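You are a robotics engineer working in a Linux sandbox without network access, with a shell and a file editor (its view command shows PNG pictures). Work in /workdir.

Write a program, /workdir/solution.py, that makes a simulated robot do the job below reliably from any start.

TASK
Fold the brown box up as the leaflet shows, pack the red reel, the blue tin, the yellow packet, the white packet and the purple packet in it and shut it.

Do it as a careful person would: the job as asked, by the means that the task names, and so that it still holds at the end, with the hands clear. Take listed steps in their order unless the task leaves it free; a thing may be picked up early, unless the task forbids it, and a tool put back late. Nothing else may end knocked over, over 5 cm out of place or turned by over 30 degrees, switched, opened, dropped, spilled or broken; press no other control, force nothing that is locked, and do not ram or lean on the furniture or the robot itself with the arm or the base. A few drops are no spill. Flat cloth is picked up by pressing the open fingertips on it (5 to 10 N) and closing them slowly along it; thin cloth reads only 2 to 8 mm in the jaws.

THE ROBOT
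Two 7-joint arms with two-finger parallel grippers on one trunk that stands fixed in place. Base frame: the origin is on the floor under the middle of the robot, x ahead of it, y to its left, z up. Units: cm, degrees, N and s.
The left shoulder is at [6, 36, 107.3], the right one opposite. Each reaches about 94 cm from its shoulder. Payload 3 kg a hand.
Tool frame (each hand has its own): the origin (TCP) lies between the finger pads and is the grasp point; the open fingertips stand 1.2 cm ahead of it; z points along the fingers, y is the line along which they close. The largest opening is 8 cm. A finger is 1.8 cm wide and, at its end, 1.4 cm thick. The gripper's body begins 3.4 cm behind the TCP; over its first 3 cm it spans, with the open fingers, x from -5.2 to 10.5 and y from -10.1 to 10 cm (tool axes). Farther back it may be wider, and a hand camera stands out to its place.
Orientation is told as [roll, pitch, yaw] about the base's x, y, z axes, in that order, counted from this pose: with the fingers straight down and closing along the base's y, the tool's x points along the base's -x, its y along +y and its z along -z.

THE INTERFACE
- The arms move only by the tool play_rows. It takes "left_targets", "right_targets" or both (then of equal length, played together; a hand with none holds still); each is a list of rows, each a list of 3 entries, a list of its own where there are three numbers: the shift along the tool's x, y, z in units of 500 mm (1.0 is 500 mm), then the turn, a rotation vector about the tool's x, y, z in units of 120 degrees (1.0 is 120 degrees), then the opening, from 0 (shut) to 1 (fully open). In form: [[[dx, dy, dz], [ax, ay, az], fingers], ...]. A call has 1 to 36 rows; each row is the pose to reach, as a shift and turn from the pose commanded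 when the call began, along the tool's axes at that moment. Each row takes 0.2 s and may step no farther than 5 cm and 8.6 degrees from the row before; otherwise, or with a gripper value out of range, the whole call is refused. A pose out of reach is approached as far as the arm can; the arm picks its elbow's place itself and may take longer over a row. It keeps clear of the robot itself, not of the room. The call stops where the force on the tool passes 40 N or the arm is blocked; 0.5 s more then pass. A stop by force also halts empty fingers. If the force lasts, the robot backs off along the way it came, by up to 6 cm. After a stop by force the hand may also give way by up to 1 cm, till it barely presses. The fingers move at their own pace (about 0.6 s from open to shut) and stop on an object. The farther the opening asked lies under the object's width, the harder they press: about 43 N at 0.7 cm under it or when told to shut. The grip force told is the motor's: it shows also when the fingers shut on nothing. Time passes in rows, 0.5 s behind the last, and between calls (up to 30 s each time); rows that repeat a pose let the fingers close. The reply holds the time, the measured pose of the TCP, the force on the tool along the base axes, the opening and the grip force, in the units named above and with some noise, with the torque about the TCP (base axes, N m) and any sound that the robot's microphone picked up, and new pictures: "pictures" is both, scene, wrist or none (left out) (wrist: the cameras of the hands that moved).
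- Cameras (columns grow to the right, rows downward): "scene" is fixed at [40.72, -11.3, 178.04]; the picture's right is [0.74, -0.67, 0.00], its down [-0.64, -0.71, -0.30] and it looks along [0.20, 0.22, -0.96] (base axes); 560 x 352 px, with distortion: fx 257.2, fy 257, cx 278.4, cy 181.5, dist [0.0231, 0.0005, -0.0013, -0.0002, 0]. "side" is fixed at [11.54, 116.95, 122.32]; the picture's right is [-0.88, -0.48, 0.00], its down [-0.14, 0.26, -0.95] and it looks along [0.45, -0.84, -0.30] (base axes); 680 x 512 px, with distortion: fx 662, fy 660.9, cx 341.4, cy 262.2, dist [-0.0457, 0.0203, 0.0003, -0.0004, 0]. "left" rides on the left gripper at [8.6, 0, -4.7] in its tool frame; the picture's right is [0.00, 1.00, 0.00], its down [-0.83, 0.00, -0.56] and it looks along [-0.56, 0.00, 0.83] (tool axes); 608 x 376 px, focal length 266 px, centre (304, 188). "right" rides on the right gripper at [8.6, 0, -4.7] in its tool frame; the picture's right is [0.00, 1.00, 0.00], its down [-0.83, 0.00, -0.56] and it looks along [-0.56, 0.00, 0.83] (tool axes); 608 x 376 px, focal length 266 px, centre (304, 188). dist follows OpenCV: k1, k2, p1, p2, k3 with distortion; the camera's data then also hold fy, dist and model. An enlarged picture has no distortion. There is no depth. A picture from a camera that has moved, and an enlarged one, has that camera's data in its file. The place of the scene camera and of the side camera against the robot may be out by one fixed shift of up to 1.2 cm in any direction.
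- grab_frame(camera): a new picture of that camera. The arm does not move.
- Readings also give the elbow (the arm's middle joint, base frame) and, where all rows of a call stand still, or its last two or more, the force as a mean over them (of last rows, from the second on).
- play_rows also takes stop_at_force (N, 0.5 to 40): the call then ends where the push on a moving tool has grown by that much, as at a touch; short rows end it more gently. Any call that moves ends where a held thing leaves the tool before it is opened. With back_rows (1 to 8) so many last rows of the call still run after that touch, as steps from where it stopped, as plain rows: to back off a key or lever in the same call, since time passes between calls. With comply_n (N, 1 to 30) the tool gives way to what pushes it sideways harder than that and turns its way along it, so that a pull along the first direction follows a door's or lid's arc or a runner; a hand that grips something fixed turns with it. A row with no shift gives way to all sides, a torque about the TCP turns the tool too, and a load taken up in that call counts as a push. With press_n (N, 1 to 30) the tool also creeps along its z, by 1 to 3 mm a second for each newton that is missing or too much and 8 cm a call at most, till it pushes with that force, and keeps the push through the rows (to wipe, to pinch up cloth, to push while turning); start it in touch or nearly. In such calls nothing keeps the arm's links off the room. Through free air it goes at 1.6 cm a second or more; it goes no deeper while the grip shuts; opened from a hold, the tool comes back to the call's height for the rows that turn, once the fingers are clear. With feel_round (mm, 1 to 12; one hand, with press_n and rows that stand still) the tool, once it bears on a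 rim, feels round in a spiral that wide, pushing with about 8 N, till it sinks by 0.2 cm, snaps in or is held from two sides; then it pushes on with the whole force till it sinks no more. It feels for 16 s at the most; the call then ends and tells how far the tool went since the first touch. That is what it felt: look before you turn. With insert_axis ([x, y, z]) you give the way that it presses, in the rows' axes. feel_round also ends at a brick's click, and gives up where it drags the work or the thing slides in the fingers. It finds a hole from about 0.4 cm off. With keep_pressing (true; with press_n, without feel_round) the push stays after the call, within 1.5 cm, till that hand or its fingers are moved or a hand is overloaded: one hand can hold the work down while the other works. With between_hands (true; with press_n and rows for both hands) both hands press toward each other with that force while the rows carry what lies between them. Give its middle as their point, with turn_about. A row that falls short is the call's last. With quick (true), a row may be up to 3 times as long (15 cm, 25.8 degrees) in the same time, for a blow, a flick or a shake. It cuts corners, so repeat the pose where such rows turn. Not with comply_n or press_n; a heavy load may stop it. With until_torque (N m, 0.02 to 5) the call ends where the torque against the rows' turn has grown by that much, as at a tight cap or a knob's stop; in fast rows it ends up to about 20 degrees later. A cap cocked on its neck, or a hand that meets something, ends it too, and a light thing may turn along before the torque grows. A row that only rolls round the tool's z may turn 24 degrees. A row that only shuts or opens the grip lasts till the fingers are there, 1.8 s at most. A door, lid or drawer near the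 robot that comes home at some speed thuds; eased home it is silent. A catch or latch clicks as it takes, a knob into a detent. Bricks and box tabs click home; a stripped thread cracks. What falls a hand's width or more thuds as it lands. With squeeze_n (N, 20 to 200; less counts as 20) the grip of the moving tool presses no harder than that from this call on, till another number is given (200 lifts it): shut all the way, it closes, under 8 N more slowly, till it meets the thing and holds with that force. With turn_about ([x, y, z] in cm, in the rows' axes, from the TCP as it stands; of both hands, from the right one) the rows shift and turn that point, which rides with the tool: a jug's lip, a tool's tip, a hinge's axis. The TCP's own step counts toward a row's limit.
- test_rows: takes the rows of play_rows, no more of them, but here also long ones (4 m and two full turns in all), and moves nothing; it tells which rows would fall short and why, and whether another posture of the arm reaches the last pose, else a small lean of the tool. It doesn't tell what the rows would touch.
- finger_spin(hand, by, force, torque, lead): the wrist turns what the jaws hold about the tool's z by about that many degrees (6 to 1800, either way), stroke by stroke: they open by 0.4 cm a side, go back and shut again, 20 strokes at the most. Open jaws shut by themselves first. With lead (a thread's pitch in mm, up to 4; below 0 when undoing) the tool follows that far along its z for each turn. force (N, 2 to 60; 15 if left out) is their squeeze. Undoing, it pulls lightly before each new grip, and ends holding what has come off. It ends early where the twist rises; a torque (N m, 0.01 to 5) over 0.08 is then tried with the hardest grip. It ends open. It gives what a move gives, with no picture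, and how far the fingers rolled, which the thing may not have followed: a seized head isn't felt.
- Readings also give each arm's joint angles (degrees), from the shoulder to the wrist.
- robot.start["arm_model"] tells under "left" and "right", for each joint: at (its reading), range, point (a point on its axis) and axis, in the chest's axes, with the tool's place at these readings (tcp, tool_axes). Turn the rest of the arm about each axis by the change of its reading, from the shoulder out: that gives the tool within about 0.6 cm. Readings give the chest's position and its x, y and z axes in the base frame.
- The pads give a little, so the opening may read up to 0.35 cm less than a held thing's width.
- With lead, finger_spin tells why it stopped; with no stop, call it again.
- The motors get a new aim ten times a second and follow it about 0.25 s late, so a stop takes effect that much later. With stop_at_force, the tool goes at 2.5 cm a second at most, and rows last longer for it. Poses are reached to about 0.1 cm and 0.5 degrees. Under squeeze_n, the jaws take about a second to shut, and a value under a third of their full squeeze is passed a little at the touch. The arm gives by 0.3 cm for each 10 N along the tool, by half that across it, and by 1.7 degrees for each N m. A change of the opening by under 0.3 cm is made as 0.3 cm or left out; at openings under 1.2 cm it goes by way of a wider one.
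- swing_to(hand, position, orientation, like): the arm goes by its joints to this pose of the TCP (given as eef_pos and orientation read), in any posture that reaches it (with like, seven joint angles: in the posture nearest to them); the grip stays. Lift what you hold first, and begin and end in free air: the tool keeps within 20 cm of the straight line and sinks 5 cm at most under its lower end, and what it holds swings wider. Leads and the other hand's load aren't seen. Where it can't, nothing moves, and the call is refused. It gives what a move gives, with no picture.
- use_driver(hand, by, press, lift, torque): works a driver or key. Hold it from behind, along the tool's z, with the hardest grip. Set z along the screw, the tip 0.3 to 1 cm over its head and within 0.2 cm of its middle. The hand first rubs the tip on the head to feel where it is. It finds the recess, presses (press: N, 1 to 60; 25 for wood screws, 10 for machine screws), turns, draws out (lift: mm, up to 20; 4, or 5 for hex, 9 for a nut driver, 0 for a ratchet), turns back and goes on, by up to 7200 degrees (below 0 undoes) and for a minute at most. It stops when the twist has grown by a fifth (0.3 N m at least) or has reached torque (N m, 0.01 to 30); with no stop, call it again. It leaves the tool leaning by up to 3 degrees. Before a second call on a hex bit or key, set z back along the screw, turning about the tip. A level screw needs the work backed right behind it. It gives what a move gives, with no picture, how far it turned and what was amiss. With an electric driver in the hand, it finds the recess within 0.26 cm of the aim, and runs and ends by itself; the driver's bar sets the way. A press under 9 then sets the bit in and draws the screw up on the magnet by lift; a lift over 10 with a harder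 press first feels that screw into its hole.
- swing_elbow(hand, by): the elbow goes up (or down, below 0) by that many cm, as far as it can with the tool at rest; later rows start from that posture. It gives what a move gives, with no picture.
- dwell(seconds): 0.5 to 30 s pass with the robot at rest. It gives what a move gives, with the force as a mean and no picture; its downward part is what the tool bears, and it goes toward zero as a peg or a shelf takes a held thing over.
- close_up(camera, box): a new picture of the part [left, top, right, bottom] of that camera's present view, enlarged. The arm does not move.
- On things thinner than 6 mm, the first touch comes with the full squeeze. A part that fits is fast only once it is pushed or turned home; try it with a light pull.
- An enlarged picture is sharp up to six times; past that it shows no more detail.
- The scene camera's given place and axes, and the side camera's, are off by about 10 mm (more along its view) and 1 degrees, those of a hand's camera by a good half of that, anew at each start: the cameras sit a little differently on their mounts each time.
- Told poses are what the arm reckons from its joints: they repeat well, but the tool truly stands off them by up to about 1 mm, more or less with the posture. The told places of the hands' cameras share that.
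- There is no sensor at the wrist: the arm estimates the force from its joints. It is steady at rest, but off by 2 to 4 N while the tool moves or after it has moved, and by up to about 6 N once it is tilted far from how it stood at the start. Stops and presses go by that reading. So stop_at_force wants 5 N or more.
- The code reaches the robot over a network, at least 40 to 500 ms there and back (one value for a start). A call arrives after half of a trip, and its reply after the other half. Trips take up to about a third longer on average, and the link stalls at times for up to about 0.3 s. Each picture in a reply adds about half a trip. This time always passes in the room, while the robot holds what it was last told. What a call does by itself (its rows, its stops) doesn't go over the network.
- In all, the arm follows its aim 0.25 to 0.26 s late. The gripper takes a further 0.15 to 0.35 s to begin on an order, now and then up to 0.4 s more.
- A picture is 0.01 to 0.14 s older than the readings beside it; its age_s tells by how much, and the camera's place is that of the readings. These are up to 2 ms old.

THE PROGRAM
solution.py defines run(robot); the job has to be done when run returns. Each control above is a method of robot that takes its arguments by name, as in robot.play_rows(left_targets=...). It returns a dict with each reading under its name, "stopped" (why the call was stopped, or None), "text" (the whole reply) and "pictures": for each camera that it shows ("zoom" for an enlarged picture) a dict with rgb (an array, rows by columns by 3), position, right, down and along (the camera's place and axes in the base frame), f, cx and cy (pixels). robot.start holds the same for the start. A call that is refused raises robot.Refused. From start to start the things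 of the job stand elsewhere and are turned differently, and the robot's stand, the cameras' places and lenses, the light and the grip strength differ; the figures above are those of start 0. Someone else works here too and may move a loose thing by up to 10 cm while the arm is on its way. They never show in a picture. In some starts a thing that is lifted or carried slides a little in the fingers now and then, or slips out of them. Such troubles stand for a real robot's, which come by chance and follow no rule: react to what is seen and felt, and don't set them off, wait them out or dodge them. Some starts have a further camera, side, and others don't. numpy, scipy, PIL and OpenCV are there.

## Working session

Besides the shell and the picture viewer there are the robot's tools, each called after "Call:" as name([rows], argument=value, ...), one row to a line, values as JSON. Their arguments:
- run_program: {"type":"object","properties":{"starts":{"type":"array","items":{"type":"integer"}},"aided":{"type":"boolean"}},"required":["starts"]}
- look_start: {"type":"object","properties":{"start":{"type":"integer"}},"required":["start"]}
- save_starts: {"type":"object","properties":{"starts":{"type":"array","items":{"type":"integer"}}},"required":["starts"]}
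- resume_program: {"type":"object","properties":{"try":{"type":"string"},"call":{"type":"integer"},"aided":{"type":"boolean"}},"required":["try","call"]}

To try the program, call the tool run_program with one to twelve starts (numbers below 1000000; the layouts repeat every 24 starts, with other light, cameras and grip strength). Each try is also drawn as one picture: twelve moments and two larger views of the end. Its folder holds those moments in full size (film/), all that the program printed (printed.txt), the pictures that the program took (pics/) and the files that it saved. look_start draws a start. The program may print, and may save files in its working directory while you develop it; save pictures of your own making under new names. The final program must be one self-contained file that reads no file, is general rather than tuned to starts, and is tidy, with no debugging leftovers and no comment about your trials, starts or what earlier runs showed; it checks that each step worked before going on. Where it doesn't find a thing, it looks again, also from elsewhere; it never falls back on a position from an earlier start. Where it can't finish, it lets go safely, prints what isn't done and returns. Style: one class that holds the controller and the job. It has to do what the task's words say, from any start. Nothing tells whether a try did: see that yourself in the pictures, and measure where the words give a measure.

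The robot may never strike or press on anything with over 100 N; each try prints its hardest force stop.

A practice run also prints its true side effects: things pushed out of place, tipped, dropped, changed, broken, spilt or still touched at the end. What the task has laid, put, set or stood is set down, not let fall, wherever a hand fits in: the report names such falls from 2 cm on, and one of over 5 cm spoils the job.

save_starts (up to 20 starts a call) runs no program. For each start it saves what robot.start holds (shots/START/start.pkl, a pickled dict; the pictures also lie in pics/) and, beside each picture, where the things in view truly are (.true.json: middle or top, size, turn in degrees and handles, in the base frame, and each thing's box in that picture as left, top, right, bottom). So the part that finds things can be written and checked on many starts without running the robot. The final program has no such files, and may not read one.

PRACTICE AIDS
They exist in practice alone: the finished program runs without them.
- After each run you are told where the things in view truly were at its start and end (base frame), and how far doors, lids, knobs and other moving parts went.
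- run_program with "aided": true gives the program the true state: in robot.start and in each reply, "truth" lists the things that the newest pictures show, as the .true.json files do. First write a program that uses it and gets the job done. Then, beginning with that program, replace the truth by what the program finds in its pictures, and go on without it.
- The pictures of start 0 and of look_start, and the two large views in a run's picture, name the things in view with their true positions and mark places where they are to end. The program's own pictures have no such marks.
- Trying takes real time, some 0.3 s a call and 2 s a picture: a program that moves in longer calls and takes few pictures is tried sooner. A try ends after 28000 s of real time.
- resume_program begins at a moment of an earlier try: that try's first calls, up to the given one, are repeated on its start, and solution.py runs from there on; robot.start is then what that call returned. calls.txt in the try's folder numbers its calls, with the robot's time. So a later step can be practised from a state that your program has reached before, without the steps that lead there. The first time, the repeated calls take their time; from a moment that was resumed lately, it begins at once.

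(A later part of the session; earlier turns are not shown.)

```bash
cd /workdir && cat dev/src/40_layout.py
```

```text
    # ---------------------------------------------------------------- looking about

    def park(self, *hands):
        """Takes hands out to the sides, from where their cameras overlook the table."""
        height, paths = self.reading["chest position"][2] - 5, {}
        for hand in hands:
            side = HANDS[hand]
            paths[hand] = [(np.maximum(self.goal[hand][0], (-np.inf, -np.inf, height)), None, None),
                           (vec(48, 58 * side, height), aim(vec(-1, -0.6 * side, 0)), 8)]
        short = self.move(paths, step=4, partly=True)
        for hand in hands:
            if short:
                self.swing(hand, paths[hand][-1])
            self.spread_elbow(hand)

    def survey(self):
        """Finds the blank, the table and the things, and calibrates the cameras on the blank."""
        self.park(*HANDS)
        pictures = self.snap("scene", *HANDS)
        if not self.spot_blank(pictures[0]):
            self.go("left", (vec(60, 5, self.goal["left"][0][2] + 25), aim(-X, -30), 8))
            if not self.spot_blank(self.snap("left")[0]):
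                raise RuntimeError("the blank is nowhere to be seen")
            self.park("left")
        self.feel_table()
        middle = np.clip(self.to_base(MIDDLE), (55, -10, 0), (68, 8, np.inf))
        for dx, dy, height, camera, lean in ((0, 21, 26, 90, 0), (2, 22, 22, 60, -8),
                                             (-6, 19, 20, 135, 16), (-10, 22, 24, 180, -18)):
            with suppress(RuntimeError):
                self.move({hand: [(middle + (dx, side * dy, height),
                                   aim(level(side * camera), lean), 8)]
                           for hand, side in HANDS.items()}, step=4)
            pictures += self.snap(*HANDS)
        if self.fit_box(pictures, PANELS, (30, 20, 10, 5, 3, 3), calibrate=True) < 300:
            raise RuntimeError("the blank's outline can't be made out")
        self.edge = self.find_edge(pictures[3:7])
        self.map_table(pictures)
        self.find_items(ITEMS, pictures)
        for name in ITEMS:
            if name not in self.items:
                self.search_item(name)

    def feel_table(self):
        """Touches the blank's floor, which gives the table's height exactly."""
        hand = "left" if self.box[1] > 0 else "right"
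        axes = aim(HANDS[hand] * Y) @ turn(Z, self.box[2])
        self.travel(**{hand: self.pose(5 * Z, axes, 0)})
        if not self.go(hand, self.pose(-5 * Z, axes), step=0.4, stop_at_force=8):
            raise RuntimeError("the table can't be felt")
        self.table = self.measured(hand)[0][2] - TIP[2] - THICK
        self.lift(hand)

    def search_item(self, name):
        """Looks for a thing from one place after another."""
        for x, y, camera in ((0, 0, 0), (25, 35, 180), (8, 42, 90), (22, 26, 90)):
            if y:
                self.travel(**{hand: (vec(min(self.edge + x, 72), side * y, self.table + 24),
                                      aim(level(side * camera)), 8)
                               for hand, side in HANDS.items()})
            else:
                self.park(*HANDS)
            self.find_items([name], self.snap("scene", *HANDS))
            if name in self.items:
                return
        raise RuntimeError(f"the {name} is nowhere to be seen")

    def look(self):
        """Takes the hands to either end of the box, and finds the box again in their pictures."""
        guess = self.box
        for _ in range(2):
            middle = self.to_base(MIDDLE, guess)
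            self.travel(**{hand: (middle + (2, 23 * side, 22), aim(side * Y), 8)
                           for hand, side in HANDS.items()})
            pictures, before, fits = self.snap("scene", *HANDS), self.box, []
            for self.box in (guess, self.search_box(pictures)):
                fits.append((self.fit_box(pictures, self.trusted()), self.box))
            support, self.box = max(fits, key=lambda fit: fit[0])
            if support > 60:
                return pictures
            self.box = before
            self.park(*HANDS)
            guess = self.search_box(self.snap("scene", *HANDS))
        raise RuntimeError("the box can't be made out")

    def trusted(self):
        """The panels that lie flat or are locked upright."""
        names = []
        for name, (parent, *_) in PANELS.items():
            if self.angles.get(name, 0) in (0, 90) and (parent is None or parent in names):
                names.append(name)
        return names

    # ---------------------------------------------------------------- dragging the blank

    def route(self):
        """The box's way to its working place, where it overhangs the edge, as legs of places."""
        twist = wrap(120 - self.box[2]) + 60
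        count = max(1, int(np.ceil(abs(twist) / 45)))
        stops = [vec(*self.to_base(MIDDLE)[:2], self.box[2])]
        stops += [vec(self.edge + (INSET if leg == count else 8), LATERAL - MIDDLE[1],
                      self.box[2] + twist * leg / count) for leg in range(1, count + 1)]
        return [[place - turn(Z, place[2]) @ MIDDLE
                 for place in np.linspace(start, start + 1.05 * (end - start), 9)]
                for start, end in zip(stops, stops[1:])]

    def drag(self, places):
        """Presses on the card with both hands and draws it through the places."""
        spots = [(x, y, THICK) for x in range(-6, 5, 2) for y in range(17, 28, 2)]
        front = {0: (-17, THICK), 90: (-8.3, 5.6)}.get(self.angles.get("front", 0), (0, THICK))
        spots += [(x, *front) for x in (-4, 0, 4)]
        if not self.angles:
            spots += [(x, y, THICK) for x in range(-13, 14, 2) for y in range(-12, 13, 2)]
        spots = np.array(spots, float)
        tracks = np.array([self.to_base(spots, place) for place in places])
        middle = np.mean([self.to_base(MIDDLE, place) for place in places], axis=0)
        chosen = {}
        for hand, side in HANDS.items():
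            reach = np.linalg.norm((tracks - self.shoulder(hand))[..., :2], axis=2).max(axis=0)
            offset = tracks.mean(axis=0) - middle
            merit = -abs(side * offset[:, 1] - 16) - 0.5 * abs(offset[:, 0] - 1)
            usable = (tracks[..., 0].min(axis=0) > self.edge + 3) & (reach < 77)
            chosen[hand] = spots[np.argmax(merit - 100 * ~usable)]
        apart = (chosen["left"] - chosen["right"]) * (1, 1, 0)

        def pressing(hand, depth):
            return self.pose(chosen[hand] - depth * Z, aim(HANDS[hand] * apart, 8), 0, HEEL)

        self.travel(**{hand: pressing(hand, -1) for hand in HANDS})
        self.move({hand: [pressing(hand, 0.45)] for hand in HANDS}, step=PRESSING, hold=1)
        paths = {hand: [] for hand in HANDS}
        for self.box in places:
            for hand in HANDS:
                paths[hand].append(pressing(hand, 0.45))
        self.move(paths, step=0.9, hold=1)
        self.lift(*HANDS)

    def lay_out(self):
        """Brings the box to its working place."""
        for _ in range(10):
            askew = max(abs(self.overhang(y) - INSET) for y in (-10, 33))
            if askew < 1.2 and cos(self.box[2]) < -0.9 and abs(self.box[1] - LATERAL) < 2:
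                return
            route = self.route()
            swept = self.shadow([place for leg in route for place in leg], self.grid(cell=1), 5)
            for name in self.by_nearness():
                if self.under(name, swept):
                    self.stow(name, swept | self.work_area())
            self.drag(route[0])
            self.look()
        raise RuntimeError("the box can't be drawn to the table's edge")

    # ---------------------------------------------------------------- sliding the things

    def hand_for(self, name):
        return "left" if self.items[name][1] > -3 or self.inside(name) else "right"

    def by_nearness(self):
        """The things, those that are farthest from the middle of the table first."""
        return sorted(self.items, key=lambda name: -abs(self.items[name][1]))

    def under(self, name, area):
        """Whether a thing's middle lies in an area, given on a grid of 1 cm."""
        row, column = np.round(self.items[name][:2] - self.grid()[0, 0]).astype(int)
        return area[row, column]

    def work_area(self):
        """Where a thing's middle may not lie while the hands work on the box."""
        x, y = np.moveaxis(self.grid(cell=1) - (self.edge + INSET, LATERAL), 2, 0)
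        return (((-41 < y) & (y < 25) & (x < 21)) | ((-48 < y) & (y < 35) & (x < 8))
                | ((-27 < y) & (y < 8)))

    def clearances(self, name):
        """For each point of the table, how far a thing there would be from all that matters."""
        grid, step = self.grid(cell=1), int(1 / CELL)
        others = np.zeros(grid.shape[:2], bool)
        for other in set(self.items) - {name}:
            others |= self.covers(other, self.items[other], grid)
        free = {"rim": self.ground[::step, ::step], "leaflet": ~self.leaflet[::step, ::step],
                "box": ~self.shadow([self.box], grid), "others": ~others,
                "walls": ~self.shadow([self.box], grid, height=4)}
        gaps = {key: ndimage.distance_transform_edt(mask) for key, mask in free.items()}
        gaps["shoulder"] = np.linalg.norm(grid - self.shoulder(self.hand_for(name))[:2], axis=2)
        return gaps

    def handy(self, name, spare=0):
        """Where on the table a thing can be gripped from above."""
        gaps = self.clearances(name)
        return ((gaps["shoulder"] < 77 - spare) & (gaps["leaflet"] > 10 + spare)
                & (gaps["walls"] > 9 + spare) & (gaps["box"] > 2 + spare)
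                & (gaps["others"] > 5 + spare) & (gaps["rim"] > 2 + 2 * spare))

    def way_out(self, name, taken):
        """The shortest way past all else to a handy place outside the taken area."""
        gaps = self.clearances(name)
        cost = 1 + sum(np.maximum(5.5 - gaps[key], 0) ** 2 for key in ("rim", "box", "others"))
        cost += np.maximum(8 - gaps["leaflet"], 0) + np.maximum(gaps["shoulder"] - 82, 0)
        distance = np.where(self.handy(name, 2.5) & ~ndimage.binary_dilation(taken, iterations=2),
                            0, np.inf)
        plus = ndimage.generate_binary_structure(2, 1)
        for _ in range(80):
            straight = ndimage.minimum_filter(distance, footprint=plus) + cost
            slanted = ndimage.minimum_filter(distance, 3) + 1.4 * cost
            distance = np.minimum.reduce([distance, straight, slanted])
        origin = self.grid()[0, 0]
        cells = [np.round(self.items[name][:2] - origin).astype(int)]
        if np.isinf(distance[tuple(cells[0])]):
            raise RuntimeError(f"there is no room for the {name}")
        while distance[tuple(cells[-1])] > 0:
            row, column = cells[-1]
            near = distance[row - 1:row + 2, column - 1:column + 2]
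            cells.append(cells[-1] + np.unravel_index(near.argmin(), near.shape) - 1)
        way = ndimage.uniform_filter1d(np.array(cells, float), 3, axis=0, mode="nearest")
        return self.items[name][:2] + way - way[0]

    def home_in(self, name, hand, pose):
        """Hovers over a thing till it lies where the hand's camera last saw it."""
        for _ in range(5):
            expected = self.items[name].copy()
            self.travel(10, **{hand: self.above(pose(expected), 10)})
            if not self.refine_item(name, self.snap(hand), 12):
                return False
            if np.linalg.norm((self.items[name] - expected)[:2]) < 1.5:
                return True
        return False

    def slide(self, name, hand, plan):
        """Presses a fingertip on a thing and draws it along the planned way, if it is there."""
        def on_top(place, depth=0.25):
            inward = self.shoulder(hand)[:2] - place[:2]
            reach = np.linalg.norm(inward)
            point = vec(*(place[:2] + inward / reach * np.clip(reach - 85, 0, 1.2)), top - depth)
            axes = aim(-X, lean, vec(*inward, 0))
            return point - axes @ HEEL, axes, 0

        farthest = np.linalg.norm(plan() - self.shoulder(hand)[:2], axis=1).max()
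        top, lean = self.table + ITEMS[name][3], np.clip(2.6 * (farthest - 74), 6, 31)
        if not self.home_in(name, hand, on_top):
            return self.search_item(name)
        way = plan()
        self.go(hand, self.above(on_top(way[0]), 10))
        if self.go(hand, on_top(way[0], -1), step=0.5, stop_at_force=8):
            top += self.goal[hand][0][2] - on_top(way[0], 0.2)[0][2]
        self.go(hand, on_top(way[0]), step=0.3, hold=1)
        self.go(hand, *map(on_top, way), step=0.3, hold=1, stop_at_force=20)
        self.lift(hand, height=10)
        self.items[name][:2] = way[-1]
        if not self.refine_item(name, self.snap(hand), 12):
            self.search_item(name)

    def stow(self, name, taken):
        """Slides a thing out of the taken area, to where it can be picked up."""
        for _ in range(4):
            if self.under(name, self.handy(name) & ~taken):
                return
            hand = self.hand_for(name)
            self.park(*(set(HANDS) - {hand}))
            self.slide(name, hand, partial(self.way_out, name, taken))
        raise RuntimeError(f"the {name} can't be slid out of the way")
```

```bash
cd /workdir && cat dev/src/50_fold.py
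```

```text
    # ---------------------------------------------------------------- folding

    def pin(self, point, axes, opening, depth):
        """The pose in which the fingertips press on card at a point; below 0 they hover."""
        return self.pose(vec(*point[:2], THICK - depth + 0.9 * abs(axes[2, 0])), axes, opening)

    def ramp(self, hinge, out, opening, radius, angle, gap=None, roll=0):
        """The pose in which slanted fingers bear a panel from below, at that angle.

        Behind a panel on the far side the hand starts more upright, to stay within reach.
        """
        lean = np.interp(angle, (40, 125), (10, 35)) if out[0] < 0 else 35
        camera = -X if out[0] else out
        edge = -0.9 * (camera @ out)
        if angle > 145:
            edge, radius = -edge, radius - 1.8 + min(1, (angle - 145) / 12)
        if gap is None:
            gap = 0.8 * np.tan(np.radians(np.clip(90 - lean - angle, 0, 55)))
        point = hinge + radius * raised(out, angle) + (THICK / 2 + gap) * raised(out, angle - 90)
        return self.pose(point, aim(camera, lean, out) @ turn(X, roll), opening, (edge, 0, 1.2))

    def bend_far(self, name):
        """Starts the crease of a far panel: it is pinned down while the blank is tipped up."""
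        half, width, y, roll = (10.15, 5.3, 1, 0) if "side" in name else (9.7, 4.5, 22, -18)
        pin = partial(self.pin, (-half - 1.7, y + 4), aim(-X, 10), 3)
        ramp = partial(self.ramp, vec(-half, y - 1, THICK / 2), X, 0, roll=roll)
        radius = 2 * half + width - 0.8
        ready = ramp(radius + 2.5, 0, 1.4)
        self.travel(left=self.above(ready, 4), right=pin(-0.7))
        self.go("right", pin(1.3), step=PRESSING, hold=1)
        self.go("left", ready, ramp(radius, 0, 1.4), *(ramp(radius, a) for a in sweep(0, 40)),
                step=1.5)
        with suppress(RuntimeError):
            self.go("left", *(ramp(radius, a) for a in sweep(40, 60)), step=1.5, hold=1)
        self.wait(4)
        self.go("left", *(ramp(radius, a) for a in sweep(56, 25)), step=1.8)
        self.move({"left": [*(ramp(radius, a) for a in (20, 15, 10, 5, 0)), ramp(radius, 0, 1.6)],
                   "right": [pin(1.3)] * 2 + [pin(0.9), pin(0.6), pin(0.4)]}, step=1.2)
        self.go("right", pin(-2), step=0.4)
        self.move({"left": [ready, self.above(ready)], "right": [self.above(pin(0))]})
        self.angles[name] = 25
        self.look()
        self.lay_out()

    def crease(self, name, hinge, width, top, opening, pin):
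        """Bends a panel to `top` and holds it there, as card springs about halfway back.

        One hand pins the blank down. The other comes from below, beyond the table's edge,
        or from behind where the panel already stands up a little.
        """
        out = PANELS[name][2]
        push, hold = ("left", "right") if out[0] > 0 else ("right", "left")
        if out[0] < 0 and self.angles.get(name, 0) < 30:
            self.bend_far(name)
        ramp, radius = partial(self.ramp, vec(*hinge, THICK / 2), out, opening), width - 0.8
        start = max(self.angles.get(name, 0) - 10, 28 if out[0] < 0 else 0)
        under = ramp(radius, start, None if start else 1.4)
        ready = (under[0] + (1.5 if start else 2.5) * self.box_axes() @ out, *under[1:])
        self.travel(**{push: self.above(ready, 4), hold: pin(-0.7)})
        self.go(hold, pin(0.95), step=PRESSING, hold=1)
        self.go(push, ready, under, *(ramp(radius, a) for a in sweep(start, top - 24)), step=0.7)
        self.go(push, *(ramp(radius, a) for a in sweep(top - 24, top)), step=0.3, hold=1)
        if top > 160:
            self.go(push, (2 * self.goal[push][0] - self.measured(push)[0], None, None), hold=2)
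        self.wait(5)
        loose = top / 2 - 5
        self.go(push, *(ramp(radius, a) for a in sweep(top, loose)), step=1.2)
        clear = ramp(radius + 2.5, loose)
        self.move({push: [clear, self.above(clear)], hold: [pin(-0.7), self.above(pin(0))]})

    def fold_side(self, name):
        out = PANELS[name][2]
        self.crease(name, (10.15 * out[0], -5 * min(out[0], 0)), 5.3, 156, 3,
                    partial(self.pin, (-1.85 - 2.65 * out[0], 1), aim(-out, 8), 8))

    def fold_wing(self, name):
        out = PANELS[name][2]
        self.crease(name, (9.7 * out[0], 23.8), 4.5, 162, 4,
                    partial(self.pin, (-0.5 - 1.5 * out[0], 22), aim(-out, 12), 4))

    def fold_flap(self, name):
        self.crease(name, (self.overhang(33) + 3, 30.25), 4.55, 135, 0,
                    partial(self.pin, (0.5, 21), aim(level(224), 12), 2))

    def fold_ear(self, name):
        """Swings an ear inward with one finger, then pinches it against its side wall."""
        parent, _, along, _ = PANELS[name]
        out, wall = PANELS[parent][2], self.angles[parent]
        push, hold, top = ("left", "right", 144) if "front" in name else ("right", "left", 160)
        up, inward = raised(out, wall), raised(out, wall + 90)
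        hinge = 10.15 * out + 8.31 * along + THICK / 2 * Z
        side = np.sign(aim(along)[:, 1] @ inward)

        def behind(angle, opening=None, height=3.5, gap=0):
            lean = np.interp(angle, (0, 75), (14, 25))
            axes = turn(np.cross(Z, out), 90 - wall) @ aim(along, lean)
            point = (hinge + height * up + 3.4 * (cos(angle) * along + sin(angle) * inward)
                     + (THICK / 2 + gap) * (sin(angle) * along - cos(angle) * inward))
            opening = opening or np.interp(angle, (0, 60), (1.5, 4.5))
            face = opening / 2 + FINGER * np.clip((100 - angle) / 20, 0, 1)
            return self.pose(point, axes, opening, (-0.9, side * face, 1.2))

        def pinched(angle):
            return behind(angle, 3.4 * sin(angle) + THICK / 2 * (1 + abs(cos(angle))))

        pin = partial(self.pin, -7 * along, aim(X * HANDS[hold], -8), 8)
        ready = behind(-18, gap=1.8)
        self.travel(**{push: self.above(ready, 9), hold: pin(-0.5)})
        self.go(hold, pin(0.7), step=PRESSING, hold=1)
        self.go(push, ready, step=0.8)
        self.go(push, *map(behind, (0, 15, 30, 45, 60, 75, 90, 102)), step=0.9)
        for angle in range(112, top, 16):
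            self.go(push, pinched(angle), step=0.4, hold=1)
        self.go(push, pinched(top), step=0.3, hold=3)
        self.wait(4.5)
        self.go(push, pinched(top - 20), pinched(112), step=0.4, hold=1)
        self.go(push, behind(102), behind(85), behind(65), behind(65, height=7), step=1.2)
        self.move({push: [self.above(self.goal[push])], hold: [pin(-0.7), self.above(pin(0))]})

    def roll_front(self, _):
        """Raises the front wall and rolls the inner wall over the ears.

        The other hand holds a side wall upright, whose end stops the front wall.
        """
        hinge, side = vec(3.2, -8.65, THICK / 2), np.sign(aim(X)[:, 1] @ Y)

        def behind(wall, bend, lean=25, opening=5.5, radius=4.5, gap=0):
            along, under = raised(-Y, wall + bend), raised(-Y, wall + bend - 90)
            closing = raised(Y, lean)
            point = (hinge + 5.31 * raised(-Y, wall) + radius * along + (THICK / 2 + gap) * under
                     + 0.67 * raised(-Y, wall + min(bend / 2, 48))
                     - FINGER * (closing if closing @ under < 0 else along))
            if opening is None:
                opening = point[1] + 8.8
            return self.pose(point, aim(X, lean, -Y), opening, (0, side * opening / 2, 1.2))

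        def clamp(height, opening, x=-10.15):
            return self.pose((x, 6.3, height), aim(Y), opening)

        def catch(y):
            return self.pose((3.2, y, 4), aim(X, 25, -Y), 8, (0, -side * 4, 1.2))

        ramp = partial(self.ramp, vec(self.overhang(-20) + 3.5, *hinge[1:]), -Y, 0)
        hooked, started = "inner" in self.angles, self.angles.get("front", 0) > 20
        self.travel(left=self.above(catch(-13.5)) if hooked else self.above(ramp(13, 0, 1.3), 5),
                    right=clamp(7, 4, -10.8))
        self.go("right", clamp(1.3, 4, -10.8), step=1.2)
        self.go("right", clamp(1.3, 0), step=0.2, hold=6, squeeze_n=200)
        self.go("right", clamp(0.6, 0), step=0.2)
        if hooked:
            self.go("left", catch(-13.5), catch(-8.9), step=0.7)
        else:
            if not started:
                self.go("left", ramp(13, 0, 1.3), ramp(10, 0, 1.3),
                        *(ramp(10, a) for a in sweep(0, 75)), step=1, hold=3)
                self.go("left", *(ramp(10, a) for a in sweep(75, 40)), ramp(14, 25), step=1.5)
            self.travel(left=behind(20, 0, opening=0, radius=8, gap=0.6))
            self.go("left", *(behind(a, 0, opening=0, gap=np.interp(a, (20, 60), (0.6, 0)))
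                              for a in (20, 25, 35, 45, 55, 65, 75)), behind(85, 0), step=1)
            self.go("left", *(behind(90, bend) for bend in range(0, 81, 10)), step=0.7)
        self.go("left", behind(90, 90), step=0.5, hold=3)
        self.go("left", behind(89, 100, 18), behind(88, 110, 9), behind(88, 120, 0),
                step=0.5, hold=1)
        self.angles.update(front=50, rim=37, inner=66)
        self.go("left", *(behind(90, bend, 0, None) for bend in (130, 140)), step=0.5, hold=1)
        self.go("left", *(behind(90, bend, 0, None) for bend in (148, 155)), step=0.5, hold=1)
        self.latch_front()
        self.grip("right", 3)
        self.lift("left", "right", step=1.2)

    def latch_front(self):
        """Squares the rim with the palm, then pinches and presses till the tabs click home."""
        def astride(y, height, opening, hold=3, step=0.15, **options):
            with suppress(RuntimeError):
                self.go("left", self.pose((3.2, y, height), aim(X), opening), step=step, hold=hold,
                        **options)

        self.heard = ""
        astride(-7.8, 1.6, 2.1)
        astride(-7.7, 1.7, 2.8, hold=5)
        astride(-7.7, 0.2, 2.8, step=0.1)
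        astride(-7.5, -0.1, 2.8)
        self.wait(3)
        astride(-7.5, 1.6, 2.8)
        for _ in range(7):
            astride(-8.33, 1.4, 0, 8, squeeze_n=20)
            astride(-8.33, 0.3, 0)
            self.grip("left", 3)
            astride(-8.3, 1.6, 3)
            astride(-8.25, -0.1, 3)
            astride(-8.3, 1.6, 3)
            if "click" in self.heard:
                return
        raise RuntimeError("the tabs don't click into their slots")

    def raise_back(self, _):
        """Lifts the lid by its end, then slides down behind it and pushes the back wall upright."""
        hinge = vec(self.overhang(25) + 3.3, 8.65, THICK / 2)

        def behind(angle, radius, lean=62, depth=0):
            axes = aim(Y, lean)
            point = hinge + radius * raised(Y, angle) + THICK / 2 * raised(Y, angle - 90)
            return self.pose(point + depth * axes[:, 2], axes, 0, TOE)

        ready = behind(0, 24.3, 35, 1.5)
        self.travel(left=self.pose((0, -8.32, 7), aim(X), 3), right=self.above(ready, 4))
        self.go("left", self.pose((0, -8.32, 1.6), aim(X)), step=0.8)
        self.go("left", self.pose((0, -8.3, 0.3), aim(X)), step=0.15, hold=1)
        self.grip("left", 0)
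        self.go("right", ready, behind(0, 22, 35, 1.5), behind(2, 21.5, 37, 1.15),
                behind(5, 21.5, 47, 1.2), behind(8, 21.5, 57, 1.3), behind(12, 21.5, 62, 1.5),
                step=0.8, hold=1)
        self.go("right", *(behind(a, 20) for a in range(20, 65, 11)), step=1.3)
        self.go("right", behind(64, 13), behind(52, 6.5), step=1.2)
        self.go("right", behind(42, 4.3), step=0.6)
        self.go("right", *(behind(a, 4.4) for a in (55, 65, 75, 85, 94)), step=0.7, hold=1)
        self.wait(5)
        self.go("right", behind(45, 4.4), behind(8, 14), behind(6, 26), behind(20, 28, 35),
                step=1.5)
        self.grip("left", 4)
        self.lift("left")

    def shut(self, _):
        """Lowers the lid with one hand; the other backs the front wall and tucks the flap in."""
        def on_lid(wall, lid, radius, gap=0):
            hinge = vec(0, 8.65, THICK / 2) + 5.3 * raised(Y, wall)
            point = (hinge + radius * raised(Y, wall + lid)
                     + (THICK / 2 + gap) * raised(Y, wall + lid - 90))
            return self.pose(point, aim(Y, np.clip(176 - wall - lid, 0, 42)), 6, TOE)

        def in_front(y, height, at=TOE):
            return self.pose((0, y, height), aim(-Y, 35), 5, at)

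        def beneath(y, height):
            return self.pose((0, y, height), aim(Y, 42), 6, TOE)

        self.travel(left=in_front(-10.5, 5), right=beneath(31, 5.5))
        self.go("left", in_front(-8.8, 5), step=0.4)
        if self.angles["lid"] > 45:
            self.go("right", beneath(15, 7), step=1.5)
            self.go("right", *(on_lid(wall, 62, 3) for wall in range(50, 91, 10)), step=0.5, hold=1)
        else:
            self.go("right", beneath(22, 5.5), beneath(18.5, 7.7), beneath(14, 9.5),
                    beneath(10, 10.2), step=1.2)
            self.go("right", on_lid(90, 5, 4.5), on_lid(90, 25, 4.1), on_lid(90, 42, 4.5),
                    on_lid(90, 55, 5.3), step=0.5)
        self.go("right", on_lid(90, 68, 6), step=0.4, hold=1)
        self.go("left", in_front(-13, 5.5), in_front(-13, 15), in_front(-8.8, 15), step=1.5)
        self.go("left", in_front(-9.8, 10.2), in_front(-8.8, 9.2), in_front(-6.8, 9.2), step=0.5,
                hold=1)
        self.move({"left": [in_front(-7, 7.1)], "right": [on_lid(90, 79, 6.2)]}, step=0.3, hold=2)
        self.go("left", in_front(-11, 9), step=0.6)
        self.go("right", on_lid(90, 84, 6.3), on_lid(90, 90, 6.6), on_lid(90, 90, 7, -0.4),
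                step=0.3, hold=2)
        self.go("left", in_front(-6.7, 9, HEEL), in_front(-6.7, 5.0, HEEL), step=0.4, hold=2)
        self.wait(6)
        self.lift("left", "right", height=14, step=1)
```

```bash
cd /workdir && cat dev/src/60_pack.py dev/src/90_job.py; cat dev/wrap.py; cat dev/x_fault.py
```

```text
    # ---------------------------------------------------------------- packing

    def span(self, name):
        """The thing's size between the fingers."""
        return ITEMS[name][1 if SLOTS[name][1] is Y else 2]

    def spot(self, name):
        """A thing's x and y in the box frame."""
        return self.to_box(vec(*self.items[name][:2], 0))[:2]

    def inside(self, name):
        """Whether a thing lies between the box's walls."""
        return np.all(np.abs(self.spot(name)) < (10, 8.6))

    def packed(self, name):
        """Whether a thing lies in the box, clear of where the wings and the flap go."""
        grid = self.grid(-16, 16, -16, 16, 0.1)
        points = self.to_base(np.dstack([grid, np.zeros(grid.shape[:2])]))[..., :2]
        under = grid[self.covers(name, self.items[name], points)]
        return self.inside(name) and np.all((under > (-9.1, -7.35)) & (under < (9.1, 8.1)))

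    def look_inside(self, name):
        """Finds the box again, and looks into it from above; tells whether the thing is there."""
        self.look()
        self.go("left", self.pose((0, 2, 20), aim(-Y, -10), 8))
        pictures = self.snap("left")
        for other in set(self.items) - {name}:
            if self.inside(other):
                self.refine_item(other, pictures, 4, THICK)
        self.items[name] = self.box.copy()
        return self.refine_item(name, pictures, 10, THICK, least=0.35)

    def grasp(self, name, hand, place):
        """The pose in which the hand holds a thing that lies on the table or in the box."""
        natural, inside = 180 - 50 * HANDS[hand], self.inside(name)
        if ITEMS[name][4]:
            cameras = [self.box[2] - 90] if inside else natural + np.arange(-75, 76, 15)
        else:
            camera = place[2] + (90 if SLOTS[name][1] is Y else 0)
            cameras = [natural + wrap(camera - natural, 180)]
        others = [self.items[other][:2] for other in self.items if other != name]

        def crowding(camera):
            fingers = [place[:2] + 4.5 * level(camera + k)[:2] for k in (90, -90)]
            gap = min((np.linalg.norm(f - o) for f in fingers for o in others), default=9)
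            return abs(camera - natural) + 100 * max(7 - gap, 0)

        height = self.table + 0.85 + TIP[2] + THICK * inside
        return (vec(*place[:2], height), aim(level(min(cameras, key=crowding))),
                min(self.span(name) + (1 if inside else 2.4), 8))

    def fingers_fit(self, name):
        """Whether there is room for the fingers round a thing where it lies in the box."""
        position, axes, opening = self.grasp(name, "left", self.items[name])

        def corners(thickness):
            return position + [(x, side * (opening / 2 + thickness), 0)
                               for x in (-0.9, 0.9) for side in (1, -1)] @ axes.T

        return (np.all(np.abs(self.to_box(corners(1.8))[:, :2]) < (10, 7.9))
                and not any(self.covers(other, self.items[other], corners(FINGER)[:, :2]).any()
                            for other in set(self.items) - {name}))

    def settle(self, name):
        """Feels if a thing that fell into the box lies flat, and tells if it can be gripped.

        If not, a fingertip draws it toward its slot, or topples it toward the middle. The box may
        come along, so the stroke is too short to take it over the table's edge.
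        """
        start = self.spot(name)
        self.travel(left=self.pose((*start, 9), aim(-Y), 0))
        self.go("left", self.pose((*start, 1.8), aim(-Y)), step=0.2, stop_at_force=7)
        top = self.to_box(self.goal["left"][0])[2] - TIP[2]
        ready = top < 2.6 and self.fingers_fit(name)
        if not ready:
            stroke = 1.3 * (SLOTS[name][0] - start) if top < 4.5 else 4 * np.sign(-start)
            end = start + np.clip(stroke, -4, (self.overhang(0) - 2, 4))
            self.go("left", self.pose((*end, top - 0.15), aim(-Y)), step=0.3, hold=1,
                    stop_at_force=20)
        self.lift("left", height=10)
        return ready

    def pick(self, name, hand):
        inside = self.inside(name)
        if not inside and not self.home_in(name, hand, partial(self.grasp, name, hand)):
            raise RuntimeError(f"the {name} isn't where it was")
        pose = self.grasp(name, hand, self.items[name])
        self.go(hand, self.above(pose, 10), self.above(pose, 7.5 if inside else 4))
        if self.go(hand, pose, step=0.3, stop_at_force=8):
            raise RuntimeError(f"something is in the way of the {name}")
        self.go(hand, (None, None, 0), hold=7, squeeze_n=20)
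        self.carrying = hand
        self.lift(hand, height=4.8, step=1)
        self.check_grip(name, hand)

    def check_grip(self, name, hand):
        if abs(self.reading[f"{hand}_width"] - self.span(name) + 0.1) > 0.6:
            self.carrying = hand if self.reading[f"{hand}_width"] > 1 else None
            raise RuntimeError(f"the {name} isn't in the fingers")

    def put(self, name, hand):
        """Carries a thing low, round the lid and over a wall, and sets it down in its slot."""
        slot, closing = SLOTS[name]
        axes, lane = aim(HANDS[hand] * (X if closing is Y else -Y)), aim(-X)
        entry, low, high = np.minimum(slot, (-2, -1.7)), 3.6, 7.5
        x, y, _ = self.to_box(self.goal[hand][0])
        if y > 4 and not self.inside(name):
            way = [self.pose(point, lane) for point in ((min(x, -10), max(y, 30), low),
                                                        (-17.5, 26, high), (-17.5, 4, high))]
            way += [self.pose((-14.5, entry[1], high), axes)]
        elif y < -24:
            way = [self.pose((np.clip(x, -12, -2), -22, low), axes),
                   self.pose((entry[0], -15, high), axes)]
        else:
            way = [self.above(self.goal[hand], high + TIP[2])]
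        self.go(hand, *way, self.pose((*entry, high), axes), step=2.5)
        self.check_grip(name, hand)
        self.go(hand, self.pose((*entry, low), axes), self.pose((*slot, low), axes), step=1.2)
        self.check_grip(name, hand)
        self.go(hand, self.pose((*slot, THICK + 0.8), axes), step=0.3, stop_at_force=6)
        self.carrying = None
        self.grip(hand, self.span(name) + 0.7)
        self.lift(hand, step=1.5)

    def bring(self, name):
        """Slides a thing to where it can be gripped, and puts it into its slot if it can be."""
        if not self.inside(name):
            self.stow(name, np.zeros(self.grid(cell=1).shape[:2], bool))
        hand = self.hand_for(name)
        self.park(*(set(HANDS) - {hand}))
        if self.inside(name) and not self.settle(name):
            return False
        self.pick(name, hand)
        self.put(name, hand)
        return True

    def pack(self, name):
        """Packs a thing. If it gets away, it is looked for and fetched again."""
        if self.unfinished == name and not self.look_inside(name):
            self.search_item(name)
        self.unfinished = name
        for _ in range(6):
            try:
                set_down = self.bring(name)
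            except RuntimeError:
                self.withdraw()
                set_down = False
            if not self.look_inside(name):
                self.search_item(name)
            elif set_down and self.packed(name):
                return
        if not self.packed(name):
            raise RuntimeError(f"the {name} isn't in the box")

    def check_packing(self):
        """Packs again what has been pushed out of its place."""
        for name in SLOTS:
            if not self.packed(name):
                self.unfinished = name
                self.pack(name)

    # ---------------------------------------------------------------- the job

    def withdraw(self):
        """Sets down what is carried, lets go and takes both hands up."""
        for hand in HANDS:
            position, width = self.goal[hand][0], self.reading[f"{hand}_width"]
            with suppress(RuntimeError):
                if self.carrying == hand:
                    self.go(hand, (vec(*position[:2], self.table + 2), None, None), step=0.5,
                            stop_at_force=6)
            with suppress(RuntimeError):
                self.grip(hand, min(width + (1 if self.unfinished in ITEMS else 3), 8))
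                self.lift(hand, step=1.5)
                self.take_stand(hand)
        self.carrying = None

    def fold(self, name, action, rest):
        """Folds a panel, and checks that it comes to rest at the angle that it should."""
        if self.unfinished == name:
            self.angles[name] = self.measure(name, self.look(), rest[name])
        self.unfinished = name
        if not self.angles.get("back"):
            self.lay_out()
        action(name)
        before = dict(self.angles)
        self.angles.update(rest)
        pictures = self.look()
        if (self.measure(name, pictures, rest[name] + 16) < rest[name] - 11
                or name == "lid" and self.measure("flap", pictures, 106) < 45):
            self.angles = before
            raise RuntimeError(f"the {name} doesn't stay folded")
        self.unfinished = None

    def clear_table(self):
        self.lay_out()
        for name in self.by_nearness():
            self.stow(name, self.work_area())
        self.look()

    def push_on(self, _):
        """Pushes the box wholly onto the table, and presses its lid home once more."""
        def beside(x):
            return self.pose((x, 0, 2.5), aim(X), 8, TOE)

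        def on_lid(height):
            return self.pose((0, -6.7, height), aim(-Y, 20), 8, HEEL)

        if self.overhang(0) < 9:
            self.travel(left=beside(12))
            self.go("left", beside(3), step=0.5, hold=1)
            self.go("left", beside(5))
            self.lift("left")
            self.box[0] += 7.3
            self.look()
        self.travel(left=on_lid(9))
        self.go("left", on_lid(5.7), step=PRESSING, hold=2)
        self.wait(4)
        self.lift("left", step=0.5)

    def steps(self):
        tray = dict.fromkeys([n for n in PANELS if n.endswith(("side", "front ear"))]
                             + ["front", "rim", "inner"], 90)
        closed = dict.fromkeys(("back", "lid", "flap"), 90)
        folds = [(name, self.fold_side, {name: 88}) for name in ("far side", "near side")]
        folds += [(name, self.fold_ear, {name: 84 if "front" in name else 98})
                  for name in ("far front ear", "near front ear", "far back ear", "near back ear")]
        folds += [("front", self.roll_front, tray)]
        folds += [(name, self.fold_wing, {name: 97}) for name in ("far wing", "near wing")]
        folds += [("flap", self.fold_flap, {"flap": 79}),
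                  ("back", self.raise_back, {"back": 42, "lid": 3})]
        return ([("find the blank and the things", self.survey),
                 ("lay the blank out", self.clear_table)]
                + [(f"fold the {fold[0]}", partial(self.fold, *fold)) for fold in folds]
                + [(f"pack the {name}", partial(self.pack, name)) for name in SLOTS]
                + [("check the packing", self.check_packing)]
                + [(words, partial(self.fold, "lid", action, closed))
                   for words, action in (("shut the box", self.shut),
                                         ("push the box onto the table", self.push_on))])

    def attempt(self, step, times=6):
        """Does a step, and after a mishap lets go and does it again."""
        for left in reversed(range(times)):
            try:
                return step()
            except (RuntimeError, self.robot.Refused):
                self.withdraw()
                with suppress(RuntimeError, self.robot.Refused):
                    self.park(*HANDS)
                if not left:
                    raise

    def work(self):
        steps = self.steps()
        for index, (_, step) in enumerate(steps):
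            try:
                self.attempt(step)
            except (RuntimeError, self.robot.Refused) as trouble:
                undone = ", ".join(name for name, _ in steps[index:])
                print(f"Stopped, as {trouble}. Not done: {undone}.")
                return
        print("The box is folded, packed and shut.")


def run(robot):
    BoxPacker(robot).work()


# ======== dev wrapper (not part of the final program) ========
import re, os, math, pickle, base64, traceback, json, builtins
np.set_printoptions(suppress=True, linewidth=200, precision=2)
def log(*a):
    with open('log.txt', 'a') as f: f.write(' '.join(str(x) for x in a) + '\n')
def hand_boxes(w):
    B=[(-2.2,2.2,-10.1,10.1,-6,-3.4),(-3.1,3.1,-10.1,10.1,-10,-6),(-5.2,-3,-1.3,1.3,-8.5,-4.5),(7.3,10.6,-1.4,1.4,-8.5,-5.2),(3,7.3,-.6,.6,-10.3,-7.3),(-4.2,4.2,-8.8,4.2,-15,-10),(-1,1,4,10,-12.5,-10),(-4.5,4.5,-4.5,4.5,-25,-15)]
    for k in(1,-1): B+=[(-.9,.9,*sorted((k*w/2,k*(w/2+1.18))),-.8,1.2),(-1.05,1.05,*sorted((k*w/2,k*(w/2+2.6))),-3.4,-.8)]
    return np.array(B).reshape(-1,3,2)
_G=np.array([(a,b,c) for a in(0,.5,1) for b in np.linspace(0,1,7) for c in(0,.5,1)])
def cloud(w):
    B=hand_boxes(w); return (B[:,None,:,0]+_G[None]*(B[:,None,:,1]-B[:,None,:,0])).reshape(-1,3)
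def gap(a,b):
    if np.linalg.norm(a[0]-b[0])>45: return 9
    out=[]
    for (p,R,w),(q,S,v) in((a,b),(b,a)):
        P=(cloud(w)@R.T+p-q)@S; B=hand_boxes(v); D=np.maximum(B[None,:,:,0]-P[:,None],P[:,None]-B[None,:,:,1])
        out.append((np.linalg.norm(np.maximum(D,0),axis=2)+np.minimum(D.max(2),0)).min())
    return min(out)
KEEP=('arms','mounts','tints','table','edge','ground','leaflet','box','angles','items')
def where():
    return '/'.join(f'{f.name}' for f in traceback.extract_stack() if hasattr(BoxPacker,f.name) and f.name not in('work','attempt','move','go','call','plan_rows','fold'))
ab=lambda n:''.join(w[0] if w in('left','right') else w[:2].title() for w in n[10:].split())
class Dev(BoxPacker):
    lastbox=None; count=[]; fresh=(); seen2={}; n=0; trace=(); digits=0
    def __init__(s,robot):
        if STATE and 'arm_model' not in robot.start: robot.start['arm_model']=None
        super().__init__(robot); s.T={}; s.seen={}; s.dumps=0; s.upd(robot.start)
    def upd(s,r):
        for t in r.get('truth') or []:
            o=s.T.get(t['name']); s.T[t['name']]=t; w=where()
            if o and (t['name']=='brown box' or t['name'] in ITEMS and not s.inbox(o)) and math.dist(o['centre'][:2],t['centre'][:2])>1.5 and not any(k in w for k in('slide','put','drag','push_on')): log(f"   #{s.n} MOVED {t['name']} {o['centre']} -> {t['centre']} in {w}")
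        if r.get('truth'): s.fresh={t['name'] for t in r['truth']}
    def inbox(s,t): b=s.T.get('brown box'); return b and math.dist(b['centre'][:2],t['centre'][:2])<11
    def call(s,control,**a):
        r=super().call(control,**a); s.n+=1; s.upd(r)
        extra=[l for l in r['text'].split('\n') if l.strip() and not l.startswith(('t:','left_','right_','chest','left joints','right joints','stops so far','picture','Picture'))]
        note=re.sub(r'; the commanded pose.*|\(the readings.*?\)|the force on the tool |, approached as far as the arm can','',' | '.join(extra))[:170] if control!='grab_frame' else ''
        if note: log(f'   #{s.n} ! {where()}:',note)
        if control!='grab_frame':
            F=max(np.linalg.norm(r[h+'_contact_force']) for h in HANDS)
            if F>34: log(f'   #{s.n} force {F:.0f} in {where()}')
            if s.box is not None and s.table:
                line=f"#{s.n} t{r['t']:.0f} {where().split('/',1)[-1]}:{([0]+[f.lineno for f in traceback.extract_stack() if hasattr(BoxPacker,f.name) and f.name not in('move','go','call','grip','wait','lift','astride')])[-1]}"
                for h in HANDS:
                    if h+'_targets' in a or a.get('hand')==h or control=='dwell':
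                        p,R=s.measured(h); q=s.reading[h+'_joint angles']
                        line+=f" {h[0].upper()}({','.join(f'{v:.1f}' for v in s.to_box(p+R@TIP))}) F{','.join(f'{v:.0f}' for v in np.array(r[h+'_contact_force'])@s.box_axes())} w{r[h+'_width']:.1f} e{s.elbow_angle(h,q):.0f}"+(f' q{np.round(q).astype(int).tolist()}' if 'reach' in note else '')
                ch={k:t['now'] for k,t in s.T.items() if 'now' in t and k in s.fresh and abs(t['now']-s.seen2.get(k,0))>1.4}; s.seen2.update(ch); b=s.T.get('brown box')
                if b and (b['centre'],b['yaw'],b['tilt'])!=s.lastbox: s.lastbox=(b['centre'],b['yaw'],b['tilt']); line+=' B'+','.join(map(str,[*b['centre'],round(b['yaw']),b['tilt']]))
                with open('trace.txt','a') as f: f.write(line+' '+' '.join(f'{ab(k)}={v:.0f}' for k,v in sorted(ch.items()))+(' ! '+note[:70] if note else '')+'\n')
            if 'passed its limit' in note or 'blocked' in note:
                for c in ('scene','left','right'): s.call('grab_frame',camera=c)
        return r
    def plan_rows(s,paths,step):
        rows=super().plan_rows(paths,step)
        if GUARD:
            g=min((gap(*[{**s.goal,**row}[h] for h in HANDS]),i) for i,row in enumerate(rows))
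            if g[0]<1: log(f'   #{s.n+1} hands {g[0]:.1f} apart, row {g[1]}/{len(rows)} in {where()}')
            if s.edge:
                low=min([c[c[:,0]>s.edge-.3][:,2].min(initial=200) for row in rows for p,R,w in row.values() if p[2]<s.table+9 for c in[cloud(w)[:8*len(_G)]@R.T+p]],default=200)-s.table
                if low<.2: log(f'   #{s.n+1} body {low:.1f} over table in {where()}')
        return rows
    def tr(s,tag='',grab=False):
        if grab: s.call('grab_frame',camera='scene')
        ch={k:t['now'] for k,t in s.T.items() if 'now' in t and abs(t['now']-s.seen.get(k,0))>(.15 if s.digits else .9)}; s.seen.update(ch)
        b=s.T.get('brown box',{})
        log(f"  #{s.n} t{s.reading['t']:.0f} {tag}",*([b.get('centre'),b.get('yaw'),b.get('tilt')] if b else []),' '.join(f'{ab(k)}={v:.{s.digits}f}' for k,v in sorted(ch.items())))
    def snap(s,*c):
        P=super().snap(*c); s.raw=[({k:p[k] for k in('rgb','position','right','down','along','f','fy','cx','cy','dist','camera') if k in p}) for p in P]
        if DUMP:
            s.dumps+=1
            pickle.dump(dict(pics=s.raw,reading={k:v for k,v in s.reading.items() if k not in('pictures','truth')},T=s.T,where=where(),step=s.step,state={k:getattr(s,k) for k in KEEP if k not in('ground','leaflet')}),open(f'snap{s.dumps:03d}.pkl','wb'))
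        return P
    def posture(s,h,pose):
        q=super().posture(h,pose); j=np.array(s.reading[h+'_joint angles']); D=np.array([s.linkage(h,t)[0] for t in np.linspace(j,q,9)])-np.linspace(s.measured(h)[0],pose[0],9)
        with open('swings.txt','a') as f: f.write(f"{np.linalg.norm(D,axis=1).max():.1f} sink {-D[:,2].min():.1f} #{s.n+1} {h[0]} {'/'.join(where().split('/')[-6:-2])} {j.round()[:4]} {q.round()[:4]}\n")
        return q
    def fit_box(s,*a,**k):
        c=super().fit_box(*a,**k); s.count=(s.count+[c])[-2:]; return c
    def look(s,*a,**k):
        P=super().look(*a,**k); s.tr(f'look {s.box} n{s.count}'); return P
    def search_item(s,n):
        log('   search',n); super().search_item(n); log('   found',s.items[n],s.T.get(n,{}).get('centre'))
    def withdraw(s):
        import sys; log(f'  #{s.n} WITHDRAW',sys.exc_info()[1],[f.name for f in traceback.extract_tb(sys.exc_info()[2])][-6:]); s.tr(''); return super().withdraw()
    def refine_item(s,n,*a,**k):
        ok=super().refine_item(n,*a,**k); t=s.T.get(n); log(f'   #{s.n} {where().split("/")[-2]} {n}',ok,s.items[n],*([t['centre'],t['yaw'],t['tilt']] if t else []),*([f'score {s.score:.2f}',s.spot(n)] if 'inside' in where() else [])); return ok
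    def match(s,*a,**k):
        r=super().match(*a,**k); s.score=r[0]; return r
    def survey(s):
        super().survey(); s.tr(f'survey {s.box} table {s.table:.2f} edge {s.edge:.2f} n{s.count}'); log('  ',*[f'{n[0]}{p.round(0)}' for n,p in s.items.items()])
    def measure(s,name,P,m):
        a=super().measure(name,P,m); t=s.T.get('brown box '+{'front':'front wall','back':'back wall','flap':'lid flap'}.get(name,name.replace('far','left').replace('near','right').replace('wing','lid wing')))
        log(f"   measure {name} {a}",*([t['now']] if t and t['name'] in s.fresh else [])); return a
    def steps(s):
        def wrapped(i,name,step):
            def f():
                s.step=name
                if not os.path.exists(f'state{i:02d}.pkl'): pickle.dump((s.n,i,{k:getattr(s,k) for k in KEEP}),open(f'state{i:02d}.pkl','wb'))
                log(f"== {i} {name} (call {s.n}, t {s.reading['t']:.0f})"); open('trace.txt','a').write(f'== {i} {name}\n'); step()
            return name,f
        return [wrapped(i,*x) for i,x in enumerate(super().steps())][FIRST:LAST]
def run(robot):
    d=Dev(robot); d.trace=TRACE
    if STATE:
        import zlib; d.n,_,st=pickle.loads(zlib.decompress(base64.b64decode(STATE))); vars(d).update(st)
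    try: MAIN(d)
    except Exception: log(traceback.format_exc()); raise
    log(f"END call {d.n} t {d.reading['t']:.0f}")
MAIN=lambda d:d.work()

def MAIN(d):
    rng=np.random.default_rng(int(abs(d.T['brown box']['centre'][0]*1000+d.T['brown box']['centre'][1]*10))+1)
    drops=set(rng.choice(list(ITEMS),3,replace=False)); aborts={'shut the box':int(rng.integers(4,11))}
    log('  FAULTS !',*drops,aborts); go=d.go; check=d.check_grip; cnt={}
    def go2(h,*p,**k):
        w=where()
        if d.step in aborts and not any(x in w for x in('look','lay_out','withdraw')):
            cnt[d.step]=cnt.get(d.step,0)+1
            if cnt[d.step]==aborts[d.step]: raise RuntimeError('injected')
        return go(h,*p,**k)
    def check2(name,h):
        check(name,h)
        if name not in drops or not where().endswith('put'): return
        drops.discard(name); p=d.to_box(d.goal[h][0]+d.goal[h][1]@TIP); A=d.box_axes().T@d.goal[h][1]
        if h=='left': p[1]=rng.uniform(-11,-1.7)
        else: p[0]=rng.uniform(-12,p[0])
        d.carrying=None; A=turn(Z,rng.uniform(-10,10))@A; v=np.array((0,1.,0) if h=='left' else (1.,0,0)); go(h,d.pose(p-3*v,A)); go(h,d.pose(p-2.9*v,A,8),d.pose(p+2*v,A,8),step=1); d.wait(1); t=d.T[name]
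        log(f'  DROP ! {name} at {p[:2]} ->',d.to_box(t['centre']).round(1),t['yaw'],t['tilt']); raise RuntimeError('dropped')
    d.go=go2; d.check_grip=check2; d.work()
```

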